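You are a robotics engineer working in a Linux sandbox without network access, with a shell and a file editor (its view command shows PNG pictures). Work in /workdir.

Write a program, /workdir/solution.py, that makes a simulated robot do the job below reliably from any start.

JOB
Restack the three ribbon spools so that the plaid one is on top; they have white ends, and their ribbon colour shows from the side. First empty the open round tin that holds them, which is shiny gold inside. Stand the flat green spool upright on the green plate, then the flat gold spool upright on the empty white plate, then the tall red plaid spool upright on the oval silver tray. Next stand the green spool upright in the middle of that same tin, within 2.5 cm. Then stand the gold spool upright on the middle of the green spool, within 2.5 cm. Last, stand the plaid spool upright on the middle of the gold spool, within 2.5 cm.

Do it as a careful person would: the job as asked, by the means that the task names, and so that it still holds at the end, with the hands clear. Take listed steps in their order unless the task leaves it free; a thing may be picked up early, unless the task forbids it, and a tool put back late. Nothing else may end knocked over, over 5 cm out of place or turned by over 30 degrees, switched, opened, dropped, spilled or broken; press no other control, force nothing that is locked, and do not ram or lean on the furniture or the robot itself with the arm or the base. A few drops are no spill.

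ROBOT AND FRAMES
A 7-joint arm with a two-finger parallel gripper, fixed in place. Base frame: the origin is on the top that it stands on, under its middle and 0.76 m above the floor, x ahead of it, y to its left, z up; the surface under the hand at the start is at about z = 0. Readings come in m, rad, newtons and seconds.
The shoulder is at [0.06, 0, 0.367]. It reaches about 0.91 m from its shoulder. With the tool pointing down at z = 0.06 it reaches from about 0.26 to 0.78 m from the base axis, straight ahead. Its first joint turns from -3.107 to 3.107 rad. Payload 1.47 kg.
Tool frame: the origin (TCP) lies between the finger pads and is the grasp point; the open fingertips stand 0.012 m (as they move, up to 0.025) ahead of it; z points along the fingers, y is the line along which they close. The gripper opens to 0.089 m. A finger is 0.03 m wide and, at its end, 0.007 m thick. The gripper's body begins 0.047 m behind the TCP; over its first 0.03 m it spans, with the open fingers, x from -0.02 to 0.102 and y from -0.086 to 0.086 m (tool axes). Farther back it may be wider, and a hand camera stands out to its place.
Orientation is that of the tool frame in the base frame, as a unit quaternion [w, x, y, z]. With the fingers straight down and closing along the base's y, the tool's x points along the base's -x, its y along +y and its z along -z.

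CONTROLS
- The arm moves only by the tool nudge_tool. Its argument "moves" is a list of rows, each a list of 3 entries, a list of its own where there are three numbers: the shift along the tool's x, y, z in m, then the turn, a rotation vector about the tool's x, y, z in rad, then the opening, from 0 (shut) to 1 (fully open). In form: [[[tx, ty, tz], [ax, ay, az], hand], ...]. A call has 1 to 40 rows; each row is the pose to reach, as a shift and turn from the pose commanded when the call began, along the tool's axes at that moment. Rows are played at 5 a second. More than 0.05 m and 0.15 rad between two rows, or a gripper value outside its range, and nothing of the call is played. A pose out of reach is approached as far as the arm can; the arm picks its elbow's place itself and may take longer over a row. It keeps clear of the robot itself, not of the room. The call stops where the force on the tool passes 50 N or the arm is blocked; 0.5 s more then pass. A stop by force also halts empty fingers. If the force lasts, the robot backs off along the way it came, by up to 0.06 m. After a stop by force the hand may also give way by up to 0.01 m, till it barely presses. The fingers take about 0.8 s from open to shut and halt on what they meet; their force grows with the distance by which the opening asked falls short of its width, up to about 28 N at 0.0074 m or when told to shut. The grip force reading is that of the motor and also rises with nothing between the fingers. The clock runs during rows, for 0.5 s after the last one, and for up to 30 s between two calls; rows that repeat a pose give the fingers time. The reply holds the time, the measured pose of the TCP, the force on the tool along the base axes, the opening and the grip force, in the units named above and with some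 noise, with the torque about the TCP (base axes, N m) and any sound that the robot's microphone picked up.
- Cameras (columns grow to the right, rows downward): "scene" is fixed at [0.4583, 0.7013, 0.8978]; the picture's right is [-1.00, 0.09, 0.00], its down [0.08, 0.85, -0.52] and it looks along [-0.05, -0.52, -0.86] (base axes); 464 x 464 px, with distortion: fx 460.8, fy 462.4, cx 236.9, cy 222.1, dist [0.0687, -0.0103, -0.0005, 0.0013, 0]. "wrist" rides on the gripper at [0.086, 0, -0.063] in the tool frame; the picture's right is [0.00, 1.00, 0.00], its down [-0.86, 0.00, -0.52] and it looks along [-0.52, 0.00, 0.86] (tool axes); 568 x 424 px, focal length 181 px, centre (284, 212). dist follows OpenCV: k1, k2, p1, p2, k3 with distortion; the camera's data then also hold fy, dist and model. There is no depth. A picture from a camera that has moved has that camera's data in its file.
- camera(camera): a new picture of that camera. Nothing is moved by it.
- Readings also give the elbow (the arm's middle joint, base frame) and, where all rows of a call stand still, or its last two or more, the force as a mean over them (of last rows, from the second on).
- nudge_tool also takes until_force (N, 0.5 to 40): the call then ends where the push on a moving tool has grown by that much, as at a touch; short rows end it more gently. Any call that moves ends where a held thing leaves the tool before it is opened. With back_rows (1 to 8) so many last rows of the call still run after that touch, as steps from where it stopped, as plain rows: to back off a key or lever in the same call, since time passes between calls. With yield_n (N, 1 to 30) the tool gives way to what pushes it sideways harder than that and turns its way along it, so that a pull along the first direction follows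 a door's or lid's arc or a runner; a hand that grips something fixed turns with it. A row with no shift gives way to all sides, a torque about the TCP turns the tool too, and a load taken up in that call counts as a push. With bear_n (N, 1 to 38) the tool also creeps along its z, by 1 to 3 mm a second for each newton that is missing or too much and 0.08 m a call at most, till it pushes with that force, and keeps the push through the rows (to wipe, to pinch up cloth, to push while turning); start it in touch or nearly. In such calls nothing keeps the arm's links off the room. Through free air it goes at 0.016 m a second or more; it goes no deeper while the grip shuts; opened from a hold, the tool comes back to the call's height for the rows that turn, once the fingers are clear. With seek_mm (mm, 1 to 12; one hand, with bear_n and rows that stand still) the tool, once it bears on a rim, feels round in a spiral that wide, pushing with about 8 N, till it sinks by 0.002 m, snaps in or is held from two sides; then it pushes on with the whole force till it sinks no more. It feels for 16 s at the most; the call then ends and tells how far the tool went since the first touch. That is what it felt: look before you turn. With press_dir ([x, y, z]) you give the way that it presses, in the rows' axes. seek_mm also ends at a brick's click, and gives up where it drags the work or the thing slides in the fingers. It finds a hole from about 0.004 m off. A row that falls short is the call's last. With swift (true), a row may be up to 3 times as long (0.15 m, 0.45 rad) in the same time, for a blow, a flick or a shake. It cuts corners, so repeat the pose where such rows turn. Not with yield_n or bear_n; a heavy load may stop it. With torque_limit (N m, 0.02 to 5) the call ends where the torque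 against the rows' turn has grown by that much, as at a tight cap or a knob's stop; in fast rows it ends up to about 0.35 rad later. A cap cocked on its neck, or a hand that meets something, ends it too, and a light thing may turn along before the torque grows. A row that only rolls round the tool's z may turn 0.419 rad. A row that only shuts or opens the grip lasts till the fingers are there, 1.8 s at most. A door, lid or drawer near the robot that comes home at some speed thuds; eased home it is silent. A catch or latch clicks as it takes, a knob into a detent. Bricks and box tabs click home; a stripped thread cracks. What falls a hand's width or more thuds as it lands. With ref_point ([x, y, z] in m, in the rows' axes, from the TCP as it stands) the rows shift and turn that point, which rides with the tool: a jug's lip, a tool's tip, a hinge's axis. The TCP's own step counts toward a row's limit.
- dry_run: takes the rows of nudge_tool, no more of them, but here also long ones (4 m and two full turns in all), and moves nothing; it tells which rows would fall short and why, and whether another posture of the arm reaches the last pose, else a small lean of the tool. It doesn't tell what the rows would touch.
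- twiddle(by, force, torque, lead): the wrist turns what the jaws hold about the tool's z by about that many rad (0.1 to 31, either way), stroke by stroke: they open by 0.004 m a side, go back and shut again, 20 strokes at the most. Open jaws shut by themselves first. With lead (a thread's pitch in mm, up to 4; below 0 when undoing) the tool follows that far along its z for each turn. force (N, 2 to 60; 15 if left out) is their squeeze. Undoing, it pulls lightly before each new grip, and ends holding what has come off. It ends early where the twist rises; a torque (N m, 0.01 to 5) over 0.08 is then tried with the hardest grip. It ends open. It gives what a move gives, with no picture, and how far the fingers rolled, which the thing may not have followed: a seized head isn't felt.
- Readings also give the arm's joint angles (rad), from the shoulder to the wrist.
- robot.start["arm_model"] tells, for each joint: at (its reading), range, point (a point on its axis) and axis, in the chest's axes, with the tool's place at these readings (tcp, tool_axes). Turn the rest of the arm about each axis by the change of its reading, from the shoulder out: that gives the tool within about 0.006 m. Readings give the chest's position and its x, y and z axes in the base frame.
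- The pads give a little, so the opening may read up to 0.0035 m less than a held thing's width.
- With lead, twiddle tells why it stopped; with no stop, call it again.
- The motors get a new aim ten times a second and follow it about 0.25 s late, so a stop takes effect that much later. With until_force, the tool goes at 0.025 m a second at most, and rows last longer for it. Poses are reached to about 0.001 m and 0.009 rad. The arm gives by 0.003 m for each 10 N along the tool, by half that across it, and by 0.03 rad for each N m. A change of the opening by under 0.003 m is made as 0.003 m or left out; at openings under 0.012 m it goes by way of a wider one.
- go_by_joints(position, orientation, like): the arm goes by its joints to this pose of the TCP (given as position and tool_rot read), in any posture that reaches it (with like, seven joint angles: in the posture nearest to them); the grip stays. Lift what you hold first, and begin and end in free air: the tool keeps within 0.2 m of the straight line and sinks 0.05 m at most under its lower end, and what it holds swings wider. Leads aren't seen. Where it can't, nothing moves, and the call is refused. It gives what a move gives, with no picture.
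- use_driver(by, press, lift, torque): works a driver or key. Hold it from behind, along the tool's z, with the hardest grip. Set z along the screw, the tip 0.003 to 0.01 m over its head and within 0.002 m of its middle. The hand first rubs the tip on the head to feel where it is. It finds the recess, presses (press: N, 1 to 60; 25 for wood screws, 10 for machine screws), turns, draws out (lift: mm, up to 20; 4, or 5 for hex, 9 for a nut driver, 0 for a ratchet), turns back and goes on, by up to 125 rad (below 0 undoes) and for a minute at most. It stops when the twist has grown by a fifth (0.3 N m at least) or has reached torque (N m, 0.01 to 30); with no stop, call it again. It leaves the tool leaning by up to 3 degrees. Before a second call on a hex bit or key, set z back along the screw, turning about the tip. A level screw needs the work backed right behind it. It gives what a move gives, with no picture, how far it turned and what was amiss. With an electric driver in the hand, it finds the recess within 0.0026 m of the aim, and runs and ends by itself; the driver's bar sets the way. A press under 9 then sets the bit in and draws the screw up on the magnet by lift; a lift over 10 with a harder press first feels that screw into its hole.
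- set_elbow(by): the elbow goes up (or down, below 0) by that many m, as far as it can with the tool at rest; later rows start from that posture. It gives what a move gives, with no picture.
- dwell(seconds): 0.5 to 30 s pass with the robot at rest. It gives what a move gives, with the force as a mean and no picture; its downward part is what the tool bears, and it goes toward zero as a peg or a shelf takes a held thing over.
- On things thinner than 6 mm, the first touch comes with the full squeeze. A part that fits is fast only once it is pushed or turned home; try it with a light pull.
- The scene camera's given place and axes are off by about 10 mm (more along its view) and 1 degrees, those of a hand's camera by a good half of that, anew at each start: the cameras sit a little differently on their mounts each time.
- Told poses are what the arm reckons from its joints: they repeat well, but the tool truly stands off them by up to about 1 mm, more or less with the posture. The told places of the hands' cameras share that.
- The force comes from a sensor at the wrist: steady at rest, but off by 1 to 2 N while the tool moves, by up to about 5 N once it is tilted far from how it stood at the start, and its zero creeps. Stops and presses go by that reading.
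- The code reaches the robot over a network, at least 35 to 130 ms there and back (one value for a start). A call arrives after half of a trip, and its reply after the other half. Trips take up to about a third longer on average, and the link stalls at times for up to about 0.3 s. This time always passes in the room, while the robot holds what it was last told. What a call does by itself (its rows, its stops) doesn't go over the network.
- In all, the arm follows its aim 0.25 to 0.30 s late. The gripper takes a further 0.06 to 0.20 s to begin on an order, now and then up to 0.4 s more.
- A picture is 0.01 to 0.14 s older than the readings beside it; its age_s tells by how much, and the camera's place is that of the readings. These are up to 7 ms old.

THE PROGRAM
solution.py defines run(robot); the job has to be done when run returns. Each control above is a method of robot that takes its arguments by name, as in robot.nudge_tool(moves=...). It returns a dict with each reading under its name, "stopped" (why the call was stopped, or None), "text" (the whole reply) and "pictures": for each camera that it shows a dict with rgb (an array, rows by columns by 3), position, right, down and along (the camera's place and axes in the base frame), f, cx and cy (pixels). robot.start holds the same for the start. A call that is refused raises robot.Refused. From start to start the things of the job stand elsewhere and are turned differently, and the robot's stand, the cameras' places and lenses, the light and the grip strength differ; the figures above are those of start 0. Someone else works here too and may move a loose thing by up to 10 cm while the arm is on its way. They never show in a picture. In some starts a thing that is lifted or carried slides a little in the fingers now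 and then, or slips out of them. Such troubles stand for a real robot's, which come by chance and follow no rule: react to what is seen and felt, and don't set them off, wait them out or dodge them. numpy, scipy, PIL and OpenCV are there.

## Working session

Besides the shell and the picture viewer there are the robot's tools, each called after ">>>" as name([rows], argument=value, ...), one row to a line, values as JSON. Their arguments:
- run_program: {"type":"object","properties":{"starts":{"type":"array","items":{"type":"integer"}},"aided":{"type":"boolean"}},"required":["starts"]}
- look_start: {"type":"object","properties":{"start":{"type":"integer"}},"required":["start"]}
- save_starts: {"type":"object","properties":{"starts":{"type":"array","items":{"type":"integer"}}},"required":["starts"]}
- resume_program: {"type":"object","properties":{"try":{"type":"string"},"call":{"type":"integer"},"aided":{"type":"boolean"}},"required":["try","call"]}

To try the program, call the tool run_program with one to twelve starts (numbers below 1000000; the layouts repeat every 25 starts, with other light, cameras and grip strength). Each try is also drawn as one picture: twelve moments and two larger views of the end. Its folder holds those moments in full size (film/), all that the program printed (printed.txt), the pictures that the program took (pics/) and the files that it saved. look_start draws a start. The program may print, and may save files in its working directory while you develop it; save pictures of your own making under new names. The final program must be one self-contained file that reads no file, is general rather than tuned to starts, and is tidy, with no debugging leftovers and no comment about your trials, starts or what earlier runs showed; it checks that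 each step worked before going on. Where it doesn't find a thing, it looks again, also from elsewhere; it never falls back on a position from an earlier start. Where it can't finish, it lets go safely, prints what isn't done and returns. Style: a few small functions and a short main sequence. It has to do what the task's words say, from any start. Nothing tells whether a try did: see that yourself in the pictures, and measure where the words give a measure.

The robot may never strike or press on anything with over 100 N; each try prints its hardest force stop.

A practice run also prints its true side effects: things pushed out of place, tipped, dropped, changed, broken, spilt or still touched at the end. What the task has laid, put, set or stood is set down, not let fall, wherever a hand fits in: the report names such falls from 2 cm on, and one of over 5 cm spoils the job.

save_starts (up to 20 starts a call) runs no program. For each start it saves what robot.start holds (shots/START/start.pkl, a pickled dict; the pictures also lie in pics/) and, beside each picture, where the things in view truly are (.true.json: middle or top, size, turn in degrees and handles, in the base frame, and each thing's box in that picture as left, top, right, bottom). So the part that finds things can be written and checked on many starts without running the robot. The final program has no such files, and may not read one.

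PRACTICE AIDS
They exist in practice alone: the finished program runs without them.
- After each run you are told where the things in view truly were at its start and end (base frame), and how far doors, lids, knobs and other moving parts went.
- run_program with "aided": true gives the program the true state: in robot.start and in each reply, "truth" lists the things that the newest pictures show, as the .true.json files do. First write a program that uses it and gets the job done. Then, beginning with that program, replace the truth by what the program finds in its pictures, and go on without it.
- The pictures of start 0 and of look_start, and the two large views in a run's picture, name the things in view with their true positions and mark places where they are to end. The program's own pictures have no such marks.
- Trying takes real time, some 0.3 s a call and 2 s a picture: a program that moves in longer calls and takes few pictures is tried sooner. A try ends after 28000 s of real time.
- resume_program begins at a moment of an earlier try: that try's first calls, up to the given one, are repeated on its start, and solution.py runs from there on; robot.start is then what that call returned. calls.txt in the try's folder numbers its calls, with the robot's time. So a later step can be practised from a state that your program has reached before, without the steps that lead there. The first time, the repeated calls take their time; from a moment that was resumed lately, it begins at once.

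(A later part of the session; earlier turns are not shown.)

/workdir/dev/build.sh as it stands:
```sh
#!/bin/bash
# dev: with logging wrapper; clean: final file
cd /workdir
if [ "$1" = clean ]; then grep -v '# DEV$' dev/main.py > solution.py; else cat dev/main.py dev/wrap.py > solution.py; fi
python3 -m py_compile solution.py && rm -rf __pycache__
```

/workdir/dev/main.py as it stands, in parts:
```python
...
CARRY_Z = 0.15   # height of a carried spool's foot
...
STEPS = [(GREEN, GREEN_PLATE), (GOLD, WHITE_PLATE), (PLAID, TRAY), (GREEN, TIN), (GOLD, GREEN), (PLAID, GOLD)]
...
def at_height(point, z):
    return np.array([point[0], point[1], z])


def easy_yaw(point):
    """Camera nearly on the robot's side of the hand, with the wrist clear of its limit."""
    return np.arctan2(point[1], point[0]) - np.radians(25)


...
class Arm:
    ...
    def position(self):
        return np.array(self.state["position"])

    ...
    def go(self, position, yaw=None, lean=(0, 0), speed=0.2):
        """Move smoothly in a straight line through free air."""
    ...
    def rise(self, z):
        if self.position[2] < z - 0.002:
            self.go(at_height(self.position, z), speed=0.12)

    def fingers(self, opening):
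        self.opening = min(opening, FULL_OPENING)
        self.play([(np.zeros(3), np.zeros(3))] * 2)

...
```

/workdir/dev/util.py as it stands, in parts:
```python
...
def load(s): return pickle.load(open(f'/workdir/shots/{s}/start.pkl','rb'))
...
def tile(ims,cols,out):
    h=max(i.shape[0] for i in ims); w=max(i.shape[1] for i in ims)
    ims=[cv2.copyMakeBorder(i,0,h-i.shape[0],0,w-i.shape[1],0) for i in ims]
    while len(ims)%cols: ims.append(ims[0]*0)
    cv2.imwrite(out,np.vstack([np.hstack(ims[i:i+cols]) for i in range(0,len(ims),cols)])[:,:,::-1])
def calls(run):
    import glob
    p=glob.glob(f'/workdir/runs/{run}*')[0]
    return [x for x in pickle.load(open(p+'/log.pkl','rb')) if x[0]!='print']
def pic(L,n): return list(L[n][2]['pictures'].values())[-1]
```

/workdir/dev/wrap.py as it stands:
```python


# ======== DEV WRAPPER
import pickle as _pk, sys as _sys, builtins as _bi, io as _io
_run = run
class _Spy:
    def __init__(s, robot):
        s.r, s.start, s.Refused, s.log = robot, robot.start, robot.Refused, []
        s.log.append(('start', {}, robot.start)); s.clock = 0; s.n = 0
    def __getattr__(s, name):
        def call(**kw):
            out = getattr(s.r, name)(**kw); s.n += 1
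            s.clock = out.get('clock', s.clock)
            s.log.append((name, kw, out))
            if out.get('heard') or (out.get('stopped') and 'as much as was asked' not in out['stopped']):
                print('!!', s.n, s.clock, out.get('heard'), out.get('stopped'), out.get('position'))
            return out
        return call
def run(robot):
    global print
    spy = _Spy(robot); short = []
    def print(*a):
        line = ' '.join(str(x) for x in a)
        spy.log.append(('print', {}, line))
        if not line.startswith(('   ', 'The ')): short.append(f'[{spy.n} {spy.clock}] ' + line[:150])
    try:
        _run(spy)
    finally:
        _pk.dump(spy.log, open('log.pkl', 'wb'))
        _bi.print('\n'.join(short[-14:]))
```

```bash
cd /workdir/dev && cat > summ.py <<'E'
import pickle,glob,re,sys,numpy as np
for d in sorted(glob.glob(f'/workdir/runs/{sys.argv[1]}*'),key=lambda s:(s[:-8],int(s.split('start')[1]))):
    try: L=pickle.load(open(d+'/log.pkl','rb'))
    except Exception: continue
    P=[x[2] for x in L if x[0]=='print']
    touch=[round(1000*float(p.strip(' ]').split()[-1])) for p in P if p.startswith('   touch')]
    sc={}
    for p in P:
        if p.startswith('   dish'): sc.setdefault(p.split()[1],[]).append(float(p.split()[-2]))
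    # slides from truth
    held=None; sl=[]; pos=None
    for name,kw,r in L:
        if name=='print': continue
        if 'position' in r: pos=np.array(r['position']); grip=r['finger_force']>3
        if name=='camera' and grip and 'truth' in r:
            c=[(np.linalg.norm(np.array(x['centre'])-pos),x) for x in r['truth'] if 'spool' in x['name'] and 'centre' in x]
            if c:
                dd,x=min(c,key=lambda t:t[0])
                if dd<0.04: sl.append(f"{(pos[2]-x['centre'][2])*1000:.0f}" + (f"t{x['tilt']}" if x['tilt']>3 else ''))
    print(d.split('/')[-1],touch,{k[:3]:min(v) for k,v in sc.items()},' '.join(sl),[p[:60] for p in P if not p.startswith(('   ','The '))])
E
python3 summ.py 010; python3 summ.py 008 | sed 's/{.*}//'
```

```text
010_start15 [1, 0, 0, 1, 0, -1] {'gre': 0.84, 'whi': 0.89, 'sil': 0.78, 'red': 0.65, 'tin': 0.66} 13 13 11 11 20 20 14 14 9 10 19 19 []
010_start19 [1, 1, 0, -1, 1, 1] {'gre': 0.86, 'whi': 0.93, 'sil': 0.8, 'red': 0.72, 'tin': 0.66} 13 14 11 11 20 19 12 13 9 9 20 20 []
010_start20 [1, -1, -1, -1, 1, 1] {'gre': 0.86, 'whi': 0.87, 'sil': 0.78, 'red': 0.81, 'tin': 0.61} 14 14 9 9 19 20 12 12 10 10 21 20 []
010_start21 [-1, 4, 0, -1, 3, 0] {'gre': 0.86, 'whi': 0.92, 'sil': 0.83, 'red': 0.81, 'tin': 0.66} 11 12 8 13 21 20 13 12 12 12 18 18 []
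010_start22 [1, -2, -3, 5, -1, 2] {'gre': 0.87, 'whi': 0.9, 'sil': 0.81, 'red': 0.85, 'tin': 0.65} 13 13 9 9 18 18 13 17t4 7 7 19 18 []
010_start23 [1, 0, -1, 0, -1, 0] {'gre': 0.87, 'whi': 0.88, 'sil': 0.82, 'red': 0.75, 'tin': 0.65} 14 14 9 10 19 19 13 13 11 10 21 20 []
008_start7 [0, 4, 2, 2, -1, 1]  14 13 13 17 21 22 20 20 13 12 20 20 []
008_start8 [2, 3, 1, 3, -1, 1]  15 14 15 15 21 21 21 21 13 13 22 21 []
008_start9 [8, 0, 0, 0, 6, 8]  21 21 13 13 20 21 17 18 18 18 25 25 []
008_start10 [0, 3, 2, 2, 0, 1]  13 14 17 16 23 23 20 20 15 14 21 21 []
008_start11 [0, 2, 0, 1, 1, 1]  13 13 15 14 20 21 19 19 14 14 20 20 []
008_start12 [9, 6, -3, -2, 0, 0]  22 22 18 18 17 18 16 16 12 12 19 19 []
008_start13 [-1, 0, -1, 0, 0, 1]  12 11 13 13 19 19 18 18 13 13 20 20 ['the plaid spool has been moved']
008_start14 [0, 0, -1, 0, -1, 0]  13 12 14 14 20 19 17 18 14 13 19 20 []
008_start15 []   ['Not done: the sightings of the top spool do not agree']
008_start16 [-1, -2, -2, 0, 3, 2]  11 11 11 11 17 18 15 16 12 12 19 19 []
008_start17 [4, 1, 1, 0, 7, 2]  14 16 13 13 21 20 19 19 13 19 20 20 []
008_start18 [0, 0, 0, 1, 2, 1]  13 13 12 13 20 20 19 19 14 14 20 20 []
```

```bash
cd /workdir/dev && cat > drop.py <<'E'

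# ======== DEV: injected drops
_rng = None; _dropped = set(); _plan = {}
_put = put
def put(arm, places, spool, base):
    global _rng
    if _rng is None:
        _rng = np.random.default_rng(int(abs(sum(arm.robot.start["position"])) * 1e4) + SEED)
    k = STEPS.index((spool, base))
    if k not in _dropped and k in DROP_STEPS:
        _dropped.add(k)
        u = _rng.random()
        if u < 0.4:
            z = arm.position[2] + (CARRY_Z + spool.hang - arm.position[2]) * _rng.uniform(0.3, 1)
            arm.go(at_height(arm.position, z), speed=0.12)
        else:
            arm.rise(CARRY_Z + spool.hang)
            f = _rng.uniform(0.1, 1)
            p = at_height(arm.position + f * (places[base] - arm.position), CARRY_Z + spool.hang)
            arm.go(p, easy_yaw(p), speed=0.15)
        print("inject", k, arm.position)
        z = [[0, 0, 0], [0, 0, 0]]
        arm.robot.nudge_tool(moves=[z + [1.0]] * 2)
        arm.fingers(arm.opening)
    _put(arm, places, spool, base)
E
(cat main.py; echo "SEED=1; DROP_STEPS=range(6)"; cat drop.py wrap.py) > ../solution.py; python3 -m py_compile ../solution.py; rm -rf ../__pycache__
```

```text
(no output)
```

>>> run_program(starts=[1,2,3,4], aided=true)

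```text
start 1: the program ran to its end; ended at 324 s after 206 calls; force stops 0; side effects: spool tipped; spool gold tipped; spool was dropped, not set down; spool gold was dropped, not set down; picture: runs/011_start1/film.png
truly, at the start (base frame, m): satin ribbon spool middle [0.466, 0.484, 0.11], turned -45.0 degrees; side plate middle [0.509, 0.255, 0.01], turned -45.0 degrees; satin ribbon spool middle [0.466, 0.484, 0.084], turned -45.0 degrees; side plate middle [0.325, 0.142, 0.01], turned -45.0 degrees; plaid ribbon spool middle [0.466, 0.484, 0.037], turned -45.0 degrees; silver tray middle [0.587, -0.021, 0.018], turned -45.0 degrees; open tin top [0.473, 0.482, 0.004], turned -5.0 degrees; pail handle middle [0.613, 0.335, 0.078], turned to -0.0 degrees (shut 0.0, open 160.0); Merry Christmas treat bag pack middle [0.302, 0.355, 0.045], its own corners [[0.198, 0.375, 0.07], [0.321, 0.256, 0.001], [0.401, 0.338, 0.001], [0.278, 0.458, 0.067]], 92% lying open; cookie cup middle [0.317, -0.06, 0.028], turned 107.0 degrees; cookie cup middle [0.36, -0.085, 0.028], turned 167.0 degrees; cookie cup middle [0.395, -0.123, 0.031], turned -36.0 degrees; cookie cup middle [0.287, -0.099, 0.026], turned -107.0 degrees; HO HO Joy treat bag pack middle [0.191, 0.337, 0.056], its own corners [[0.119, 0.42, 0.062], [0.172, 0.24, 0.017], [0.263, 0.258, 0.038], [0.21, 0.444, 0.061]], 100% lying open; cookie cup middle [0.326, -0.128, 0.029], turned -86.0 degrees; cookie cup middle [0.433, -0.161, 0.03], turned -163.0 degrees
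truly, at the end (base frame, m): satin ribbon spool middle [0.52, 0.254, 0.019], turned 55.0 degrees; side plate middle [0.509, 0.255, 0.01], turned -45.0 degrees; satin ribbon spool middle [0.324, 0.143, 0.019], turned 8.0 degrees; side plate middle [0.325, 0.142, 0.01], turned -45.0 degrees; plaid ribbon spool middle [0.481, 0.366, 0.054], turned 124.0 degrees; silver tray middle [0.587, -0.021, 0.018], turned -45.0 degrees; open tin top [0.473, 0.482, 0.004], turned -6.0 degrees; pail handle middle [0.613, 0.335, 0.078], turned to -0.0 degrees (shut 0.0, open 160.0); tin lid middle [0.628, 0.435, 0.065], turned -45.0 degrees; red pail middle [0.628, 0.435, 0.064], turned -9.0 degrees; brown-ribboned little pail middle [0.785, 0.394, 0.135], turned -22.0 degrees; Merry Christmas treat bag pack middle [0.303, 0.352, 0.045], its own corners [[0.199, 0.373, 0.07], [0.322, 0.254, 0.001], [0.402, 0.336, 0.001], [0.278, 0.456, 0.067]], 95% lying open; cookie tin middle [0.473, 0.482, 0.033], turned -6.0 degrees; brown-ribboned little pail middle [0.785, 0.394, 0.1], turned -22.0 degrees; small plain treat bag pack middle [0.363, 0.427, 0.001], its own corners [[0.291, 0.445, 0.001], [0.386, 0.357, 0.001], [0.434, 0.408, 0.001], [0.339, 0.496, 0.001]], 100% lying open; pink-ribboned little pail middle [0.785, 0.396, 0.061], turned -22.0 degrees
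truly, parts that move: pail handle turns from 0 (shut) to 160 (open) degrees: -0 at the start, -0 to -0 on the way, -0 at the end; pail handle turns from 0 (shut) to 160 (open) degrees: -0 at the start, -0 to -0 on the way, -0 at the end; pail handle turns from 0 (shut) to 160 (open) degrees: -0 at the start, -0 to -0 on the way, -0 at the end
[103 170.5] inject 1 [0.4332 0.4071 0.173 ]
[105 173.1] Trouble: the gold spool slipped out of the fingers.
[145 237.6] inject 2 [0.5094 0.3016 0.2043]
[146 239.0] !! 146 239.0 thud None [0.5094, 0.3017, 0.2043]
[147 240.4] Trouble: the plaid spool slipped out of the fingers.
[162 257.5] Trouble: the plaid spool was not found.
[176 278.6] Trouble: the plaid spool was not found.
[190 299.7] Trouble: the plaid spool was not found.
[204 320.7] Trouble: the plaid spool was not found.
[206 323.9] Giving up: the plaid spool could not be stood on the silver tray.
[206 323.9] Not done: stand the plaid spool on the silver tray.
[206 323.9] Not done: stand the green spool on the tin.
[206 323.9] Not done: stand the gold spool on the green spool.
[206 323.9] Not done: stand the plaid spool on the gold spool.

start 2: the program ran to its end; ended at 501 s after 305 calls; force stops 0; side effects: spool tipped; spool was dropped, not set down; spool green was dropped, not set down; picture: runs/011_start2/film.png
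truly, at the start (base frame, m): satin ribbon spool middle [0.501, 0.449, 0.11], turned -45.0 degrees; side plate middle [0.544, 0.219, 0.01], turned -45.0 degrees; satin ribbon spool middle [0.501, 0.449, 0.084], turned -45.0 degrees; side plate middle [0.361, 0.106, 0.01], turned -45.0 degrees; plaid ribbon spool middle [0.501, 0.449, 0.037], turned -45.0 degrees; silver tray middle [0.622, -0.056, 0.018], turned -45.0 degrees; Merry Christmas treat bag pack middle [0.338, 0.319, 0.045], its own corners [[0.234, 0.34, 0.07], [0.356, 0.221, 0.001], [0.437, 0.303, 0.001], [0.313, 0.423, 0.067]], 92% lying open; pail handle middle [0.648, 0.3, 0.078], turned to -0.0 degrees (shut 0.0, open 160.0); HO HO Joy treat bag pack middle [0.226, 0.302, 0.056], its own corners [[0.154, 0.384, 0.062], [0.208, 0.205, 0.017], [0.299, 0.223, 0.038], [0.246, 0.409, 0.061]], 100% lying open; large plain treat bag pack middle [0.206, 0.362, 0.06], its own corners [[0.123, 0.291, 0.041], [0.313, 0.326, 0.063], [0.293, 0.434, 0.062], [0.104, 0.399, 0.038]], 100% lying open; small plain treat bag pack middle [0.398, 0.391, 0.001], its own corners [[0.327, 0.41, 0.001], [0.422, 0.321, 0.001], [0.469, 0.372, 0.001], [0.374, 0.461, 0.001]], 100% lying open; patchwork treat bag pack middle [0.212, 0.389, 0.062], its own corners [[0.112, 0.302, 0.047], [0.339, 0.344, 0.06], [0.315, 0.476, 0.061], [0.088, 0.435, 0.043]], 100% lying open; cookie tin middle [0.508, 0.446, 0.033], turned -5.0 degrees; lidless cookie tin middle [0.24, 0.354, 0.031], turned 155.0 degrees; tin lid middle [0.664, 0.4, 0.065], turned -45.0 degrees; red pail middle [0.664, 0.4, 0.064], turned -9.0 degrees
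truly, at the end (base frame, m): satin ribbon spool middle [0.506, 0.443, 0.015], turned 4.0 degrees; side plate middle [0.544, 0.219, 0.01], turned -45.0 degrees; satin ribbon spool middle [0.506, 0.442, 0.041], turned 20.0 degrees; side plate middle [0.361, 0.106, 0.01], turned -45.0 degrees; plaid ribbon spool middle [0.802, 0.098, 0.038], turned 165.0 degrees; silver tray middle [0.622, -0.056, 0.018], turned -45.0 degrees; open tin top [0.508, 0.446, 0.004], turned -5.0 degrees; pail handle middle [0.648, 0.3, 0.078], turned to -0.0 degrees (shut 0.0, open 160.0); green-ribboned little pail middle [0.819, 0.358, 0.2], turned -22.0 degrees; green-ribboned little pail middle [0.816, 0.361, 0.165], turned -22.0 degrees; brown-ribboned little pail middle [0.82, 0.359, 0.135], turned -22.0 degrees; tin lid middle [0.664, 0.4, 0.065], turned -45.0 degrees; cookie cup middle [0.396, -0.12, 0.028], turned 167.0 degrees; cookie cup middle [0.43, -0.158, 0.031], turned -36.0 degrees; red pail middle [0.664, 0.4, 0.064], turned -9.0 degrees; brown-ribboned little pail middle [0.82, 0.358, 0.1], turned -22.0 degrees
truly, parts that move: pail handle turns from 0 (shut) to 160 (open) degrees: -0 at the start, -0 to -0 on the way, -0 at the end; pail handle turns from 0 (shut) to 160 (open) degrees: -0 at the start, -0 to -0 on the way, -0 at the end; pail handle turns from 0 (shut) to 160 (open) degrees: -0 at the start, -0 to -0 on the way, -0 at the end
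[162 267.1] !! 162 267.1 thud None [0.536, 0.2666, 0.1761]
[163 268.6] Trouble: the green spool slipped out of the fingers.
[202 335.6] inject 4 [0.3624 0.1051 0.1234]
[203 337.1] !! 203 337.1 thud None [0.3625, 0.1051, 0.1234]
[204 339.0] Trouble: the gold spool slipped out of the fingers.
[244 410.1] inject 5 [0.5881 0.0881 0.2038]
[245 411.6] !! 245 411.6 thud None [0.5882, 0.0879, 0.2037]
[246 413.1] Trouble: the plaid spool slipped out of the fingers.
[261 431.3] Trouble: the plaid spool was not found.
[275 453.4] Trouble: the plaid spool was not found.
[289 475.5] Trouble: the plaid spool was not found.
[303 497.7] Trouble: the plaid spool was not found.
[305 501.2] Giving up: the plaid spool could not be stood on the gold spool.
[305 501.2] Not done: stand the plaid spool on the gold spool.

start 3: the program ran to its end; ended at 488 s after 293 calls; force stops 0; side effects: spool gold tipped; spool green was dropped, not set down; spool gold was dropped, not set down; spool was dropped, not set down; picture: runs/011_start3/film.png
truly, at the start (base frame, m): satin ribbon spool middle [0.537, 0.414, 0.11], turned -45.0 degrees; side plate middle [0.58, 0.184, 0.01], turned -45.0 degrees; satin ribbon spool middle [0.537, 0.414, 0.084], turned -45.0 degrees; side plate middle [0.396, 0.071, 0.01], turned -45.0 degrees; plaid ribbon spool middle [0.537, 0.414, 0.037], turned -45.0 degrees; silver tray middle [0.658, -0.092, 0.018], turned -45.0 degrees; Merry Christmas treat bag pack middle [0.373, 0.284, 0.045], its own corners [[0.269, 0.305, 0.07], [0.391, 0.185, 0.001], [0.472, 0.267, 0.001], [0.349, 0.387, 0.067]], 92% lying open; HO HO Joy treat bag pack middle [0.262, 0.267, 0.056], its own corners [[0.189, 0.349, 0.062], [0.243, 0.17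, 0.017], [0.334, 0.187, 0.038], [0.281, 0.374, 0.061]], 100% lying open; patchwork treat bag pack middle [0.248, 0.354, 0.062], its own corners [[0.147, 0.267, 0.047], [0.374, 0.308, 0.06], [0.351, 0.441, 0.061], [0.123, 0.4, 0.043]], 100% lying open; large plain treat bag pack middle [0.241, 0.327, 0.06], its own corners [[0.158, 0.255, 0.041], [0.349, 0.291, 0.063], [0.329, 0.399, 0.062], [0.139, 0.364, 0.038]], 100% lying open; small plain treat bag pack middle [0.433, 0.356, 0.001], its own corners [[0.362, 0.375, 0.001], [0.457, 0.286, 0.001], [0.505, 0.337, 0.001], [0.41, 0.426, 0.001]], 100% lying open; tin lid middle [0.435, 0.524, 0.067], turned -35.0 degrees; cookie tin middle [0.544, 0.411, 0.033], turned -5.0 degrees; pail handle middle [0.683, 0.264, 0.078], turned to -0.0 degrees (shut 0.0, open 160.0); large cookie tin middle [0.435, 0.524, 0.036], turned -35.0 degrees; tin lid middle [0.699, 0.364, 0.065], turned -45.0 degrees
truly, at the end (base frame, m): satin ribbon spool middle [0.542, 0.417, 0.015], turned -18.0 degrees; side plate middle [0.58, 0.184, 0.01], turned -45.0 degrees; satin ribbon spool middle [0.55, 0.418, 0.041], turned 54.0 degrees; side plate middle [0.396, 0.071, 0.01], turned -45.0 degrees; plaid ribbon spool middle [0.545, 0.415, 0.089], turned 36.0 degrees; silver tray middle [0.658, -0.092, 0.018], turned -45.0 degrees; tin lid middle [0.434, 0.525, 0.067], turned -35.0 degrees; tin lid middle [0.699, 0.364, 0.065], turned -45.0 degrees; pail handle middle [0.715, 0.465, 0.078], turned to -0.0 degrees (shut 0.0, open 160.0); cookie tin middle [0.543, 0.412, 0.033], turned -5.0 degrees; red pail middle [0.699, 0.364, 0.064], turned -9.0 degrees; pail handle middle [0.683, 0.264, 0.078], turned to -0.0 degrees (shut 0.0, open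 160.0); green-ribboned little pail middle [0.854, 0.322, 0.2], turned -22.0 degrees; small cookie tin middle [0.699, 0.364, 0.037], turned -45.0 degrees; large cookie tin middle [0.434, 0.525, 0.036], turned -35.0 degrees; green-ribboned little pail middle [0.852, 0.325, 0.165], turned -22.0 degrees
truly, parts that move: pail handle turns from 0 (shut) to 160 (open) degrees: -0 at the start, -0 to -0 on the way, -0 at the end; pail handle turns from 0 (shut) to 160 (open) degrees: -0 at the start, -0 to -0 on the way, -0 at the end; pail handle turns from 0 (shut) to 160 (open) degrees: -0 at the start, -0 to -0 on the way, -0 at the end
[46 91.7] Trouble: the green spool slipped out of the fingers.
[85 147.1] inject 1 [0.5366 0.4126 0.1367]
[87 150.0] Trouble: the gold spool slipped out of the fingers.
[127 217.5] inject 2 [ 0.6562 -0.077   0.2035]
[128 219.0] !! 128 219.0 thud None [0.6562, -0.0768, 0.2035]
[129 220.4] Trouble: the plaid spool slipped out of the fingers.
[168 285.3] inject 3 [0.537  0.4111 0.1773]
[169 286.7] !! 169 286.7 thud None [0.5371, 0.411, 0.1773]
[170 288.2] Trouble: the green spool slipped out of the fingers.
[210 356.5] inject 4 [0.5127 0.338  0.1731]
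[212 359.4] Trouble: the gold spool slipped out of the fingers.
[251 422.0] inject 5 [ 0.656  -0.0949  0.1336]
[253 424.9] Trouble: the plaid spool slipped out of the fingers.
[265 440.5] Trouble: the plaid spool is not where it was seen.

start 4: the program ran to its end; ended at 453 s after 275 calls; force stops 0; side effects: spool gold was dropped, not set down; spool was dropped, not set down; spool green was dropped, not set down; picture: runs/011_start4/film.png
truly, at the start (base frame, m): satin ribbon spool middle [0.466, 0.484, 0.11], turned -45.0 degrees; side plate middle [0.509, 0.255, 0.01], turned -45.0 degrees; satin ribbon spool middle [0.466, 0.484, 0.084], turned -45.0 degrees; side plate middle [0.325, 0.142, 0.01], turned -45.0 degrees; plaid ribbon spool middle [0.466, 0.484, 0.037], turned -45.0 degrees; silver tray middle [0.587, -0.021, 0.018], turned -45.0 degrees; open tin top [0.473, 0.482, 0.004], turned -5.0 degrees; cookie cup middle [0.395, -0.123, 0.031], turned -36.0 degrees; cookie cup middle [0.433, -0.161, 0.03], turned -163.0 degrees; cookie cup middle [0.36, -0.085, 0.028], turned 167.0 degrees; cookie cup middle [0.466, -0.201, 0.031], turned -74.0 degrees; cookie cup middle [0.362, -0.16, 0.031], turned -167.0 degrees; cookie cup middle [0.317, -0.06, 0.028], turned 107.0 degrees; cookie cup middle [0.397, -0.195, 0.028], turned 43.0 degrees; cookie cup middle [0.326, -0.128, 0.029], turned -86.0 degrees; cookie cup middle [0.546, -0.26, 0.036], turned -169.0 degrees
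truly, at the end (base frame, m): satin ribbon spool middle [0.472, 0.48, 0.015], turned 10.0 degrees; side plate middle [0.509, 0.255, 0.01], turned -45.0 degrees; satin ribbon spool middle [0.472, 0.48, 0.041], turned -25.0 degrees; side plate middle [0.325, 0.142, 0.01], turned -45.0 degrees; plaid ribbon spool middle [0.47, 0.483, 0.089], turned -39.0 degrees; silver tray middle [0.587, -0.021, 0.018], turned -45.0 degrees; tin lid middle [0.364, 0.595, 0.067], turned -35.0 degrees; tin lid middle [0.628, 0.435, 0.065], turned -45.0 degrees; pail handle middle [0.644, 0.535, 0.078], turned to -0.0 degrees (shut 0.0, open 160.0); cookie tin middle [0.473, 0.482, 0.033], turned -5.0 degrees; pail handle middle [0.613, 0.335, 0.078], turned to -0.0 degrees (shut 0.0, open 160.0); red pail middle [0.628, 0.435, 0.064], turned -9.0 degrees; green-ribboned little pail middle [0.783, 0.393, 0.2], turned -22.0 degrees; large cookie tin middle [0.364, 0.595, 0.036], turned -35.0 degrees; small plain treat bag pack middle [0.363, 0.427, 0.001], its own corners [[0.291, 0.445, 0.001], [0.386, 0.357, 0.001], [0.434, 0.408, 0.001], [0.339, 0.496, 0.001]], 100% lying open; Merry Christmas treat bag pack middle [0.302, 0.355, 0.045], its own corners [[0.198, 0.375, 0.07], [0.321, 0.256, 0.001], [0.401, 0.338, 0.001], [0.278, 0.458, 0.067]], 92% lying open
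truly, parts that move: pail handle turns from 0 (shut) to 160 (open) degrees: -0 at the start, -0 to -0 on the way, -0 at the end; pail handle turns from 0 (shut) to 160 (open) degrees: -0 at the start, -0 to -0 on the way, -0 at the end; pail handle turns from 0 (shut) to 160 (open) degrees: -0 at the start, -0 to -0 on the way, -0 at the end
[79 129.4] inject 1 [0.3512 0.2077 0.1743]
[80 130.8] !! 80 130.8 thud None [0.3512, 0.2078, 0.1742]
[81 132.3] Trouble: the gold spool slipped out of the fingers.
[120 193.0] inject 2 [0.4673 0.4836 0.1532]
[121 194.5] !! 121 194.5 thud None [0.4673, 0.4836, 0.1532]
[122 195.9] Trouble: the plaid spool slipped out of the fingers.
[161 263.6] inject 3 [0.5102 0.2553 0.1235]
[163 266.4] Trouble: the green spool slipped out of the fingers.
[203 339.2] inject 4 [0.4658 0.4667 0.1738]
[204 340.4] !! 204 340.4 thud None [0.4659, 0.4668, 0.1736]
[205 341.9] Trouble: the gold spool slipped out of the fingers.
[245 408.1] inject 5 [0.5046 0.3387 0.2032]
[246 409.6] !! 246 409.6 thud None [0.5047, 0.3386, 0.2031]
[247 410.8] Trouble: the plaid spool slipped out of the fingers.
```

```bash
cd /workdir/dev && cat > t21.py <<'E'
from util import *
ims=[]
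for run,ns in (('011_start1',(152,154)),('011_start2',(251,253))):
    L=calls(run)
    cams=[n for n,x in enumerate(L) if x[0]=='camera' and x[1]['camera']=='wrist' and n>=ns[0]][:2]
    ims+=[pic(L,n)['rgb'] for n in cams]
tile(ims,2,'/workdir/v.png')
E
python3 t21.py
```

```text
(no output)
```

View /workdir/v.png

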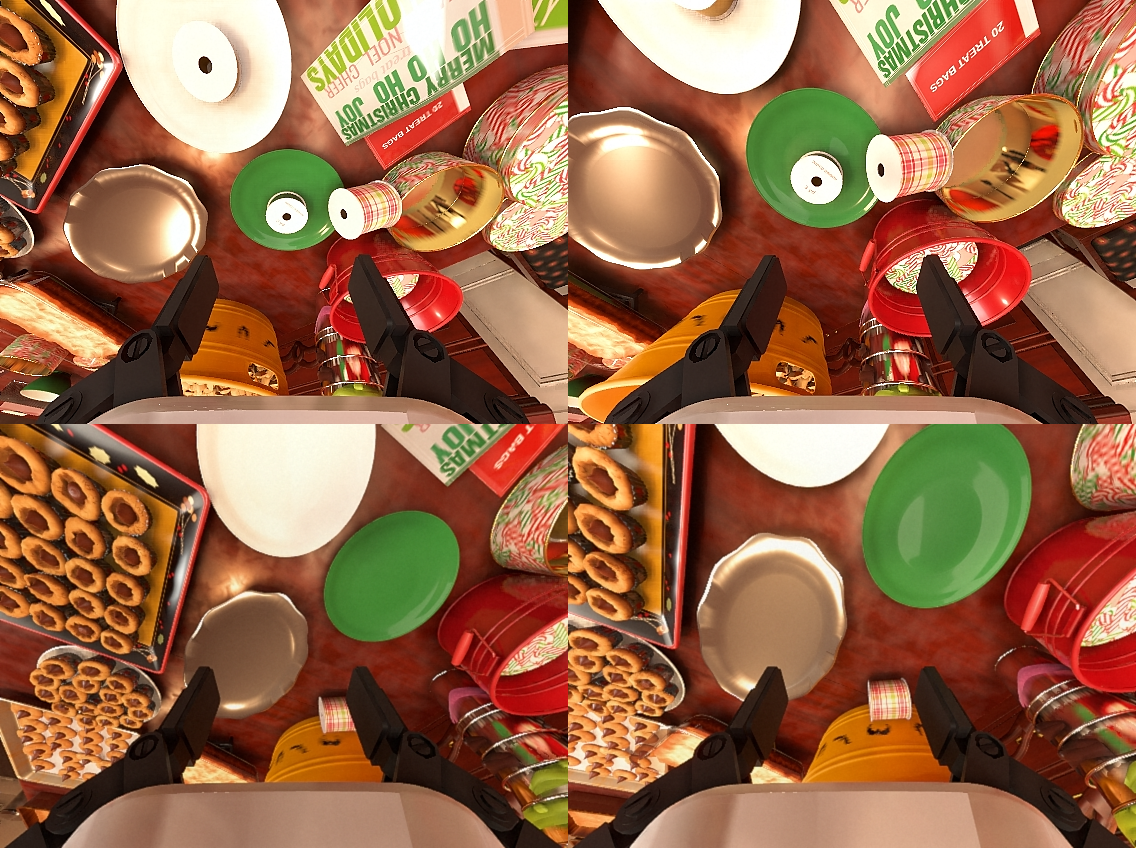

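```bash
cd /workdir/dev && ./build.sh
```

```text
(no output)
```

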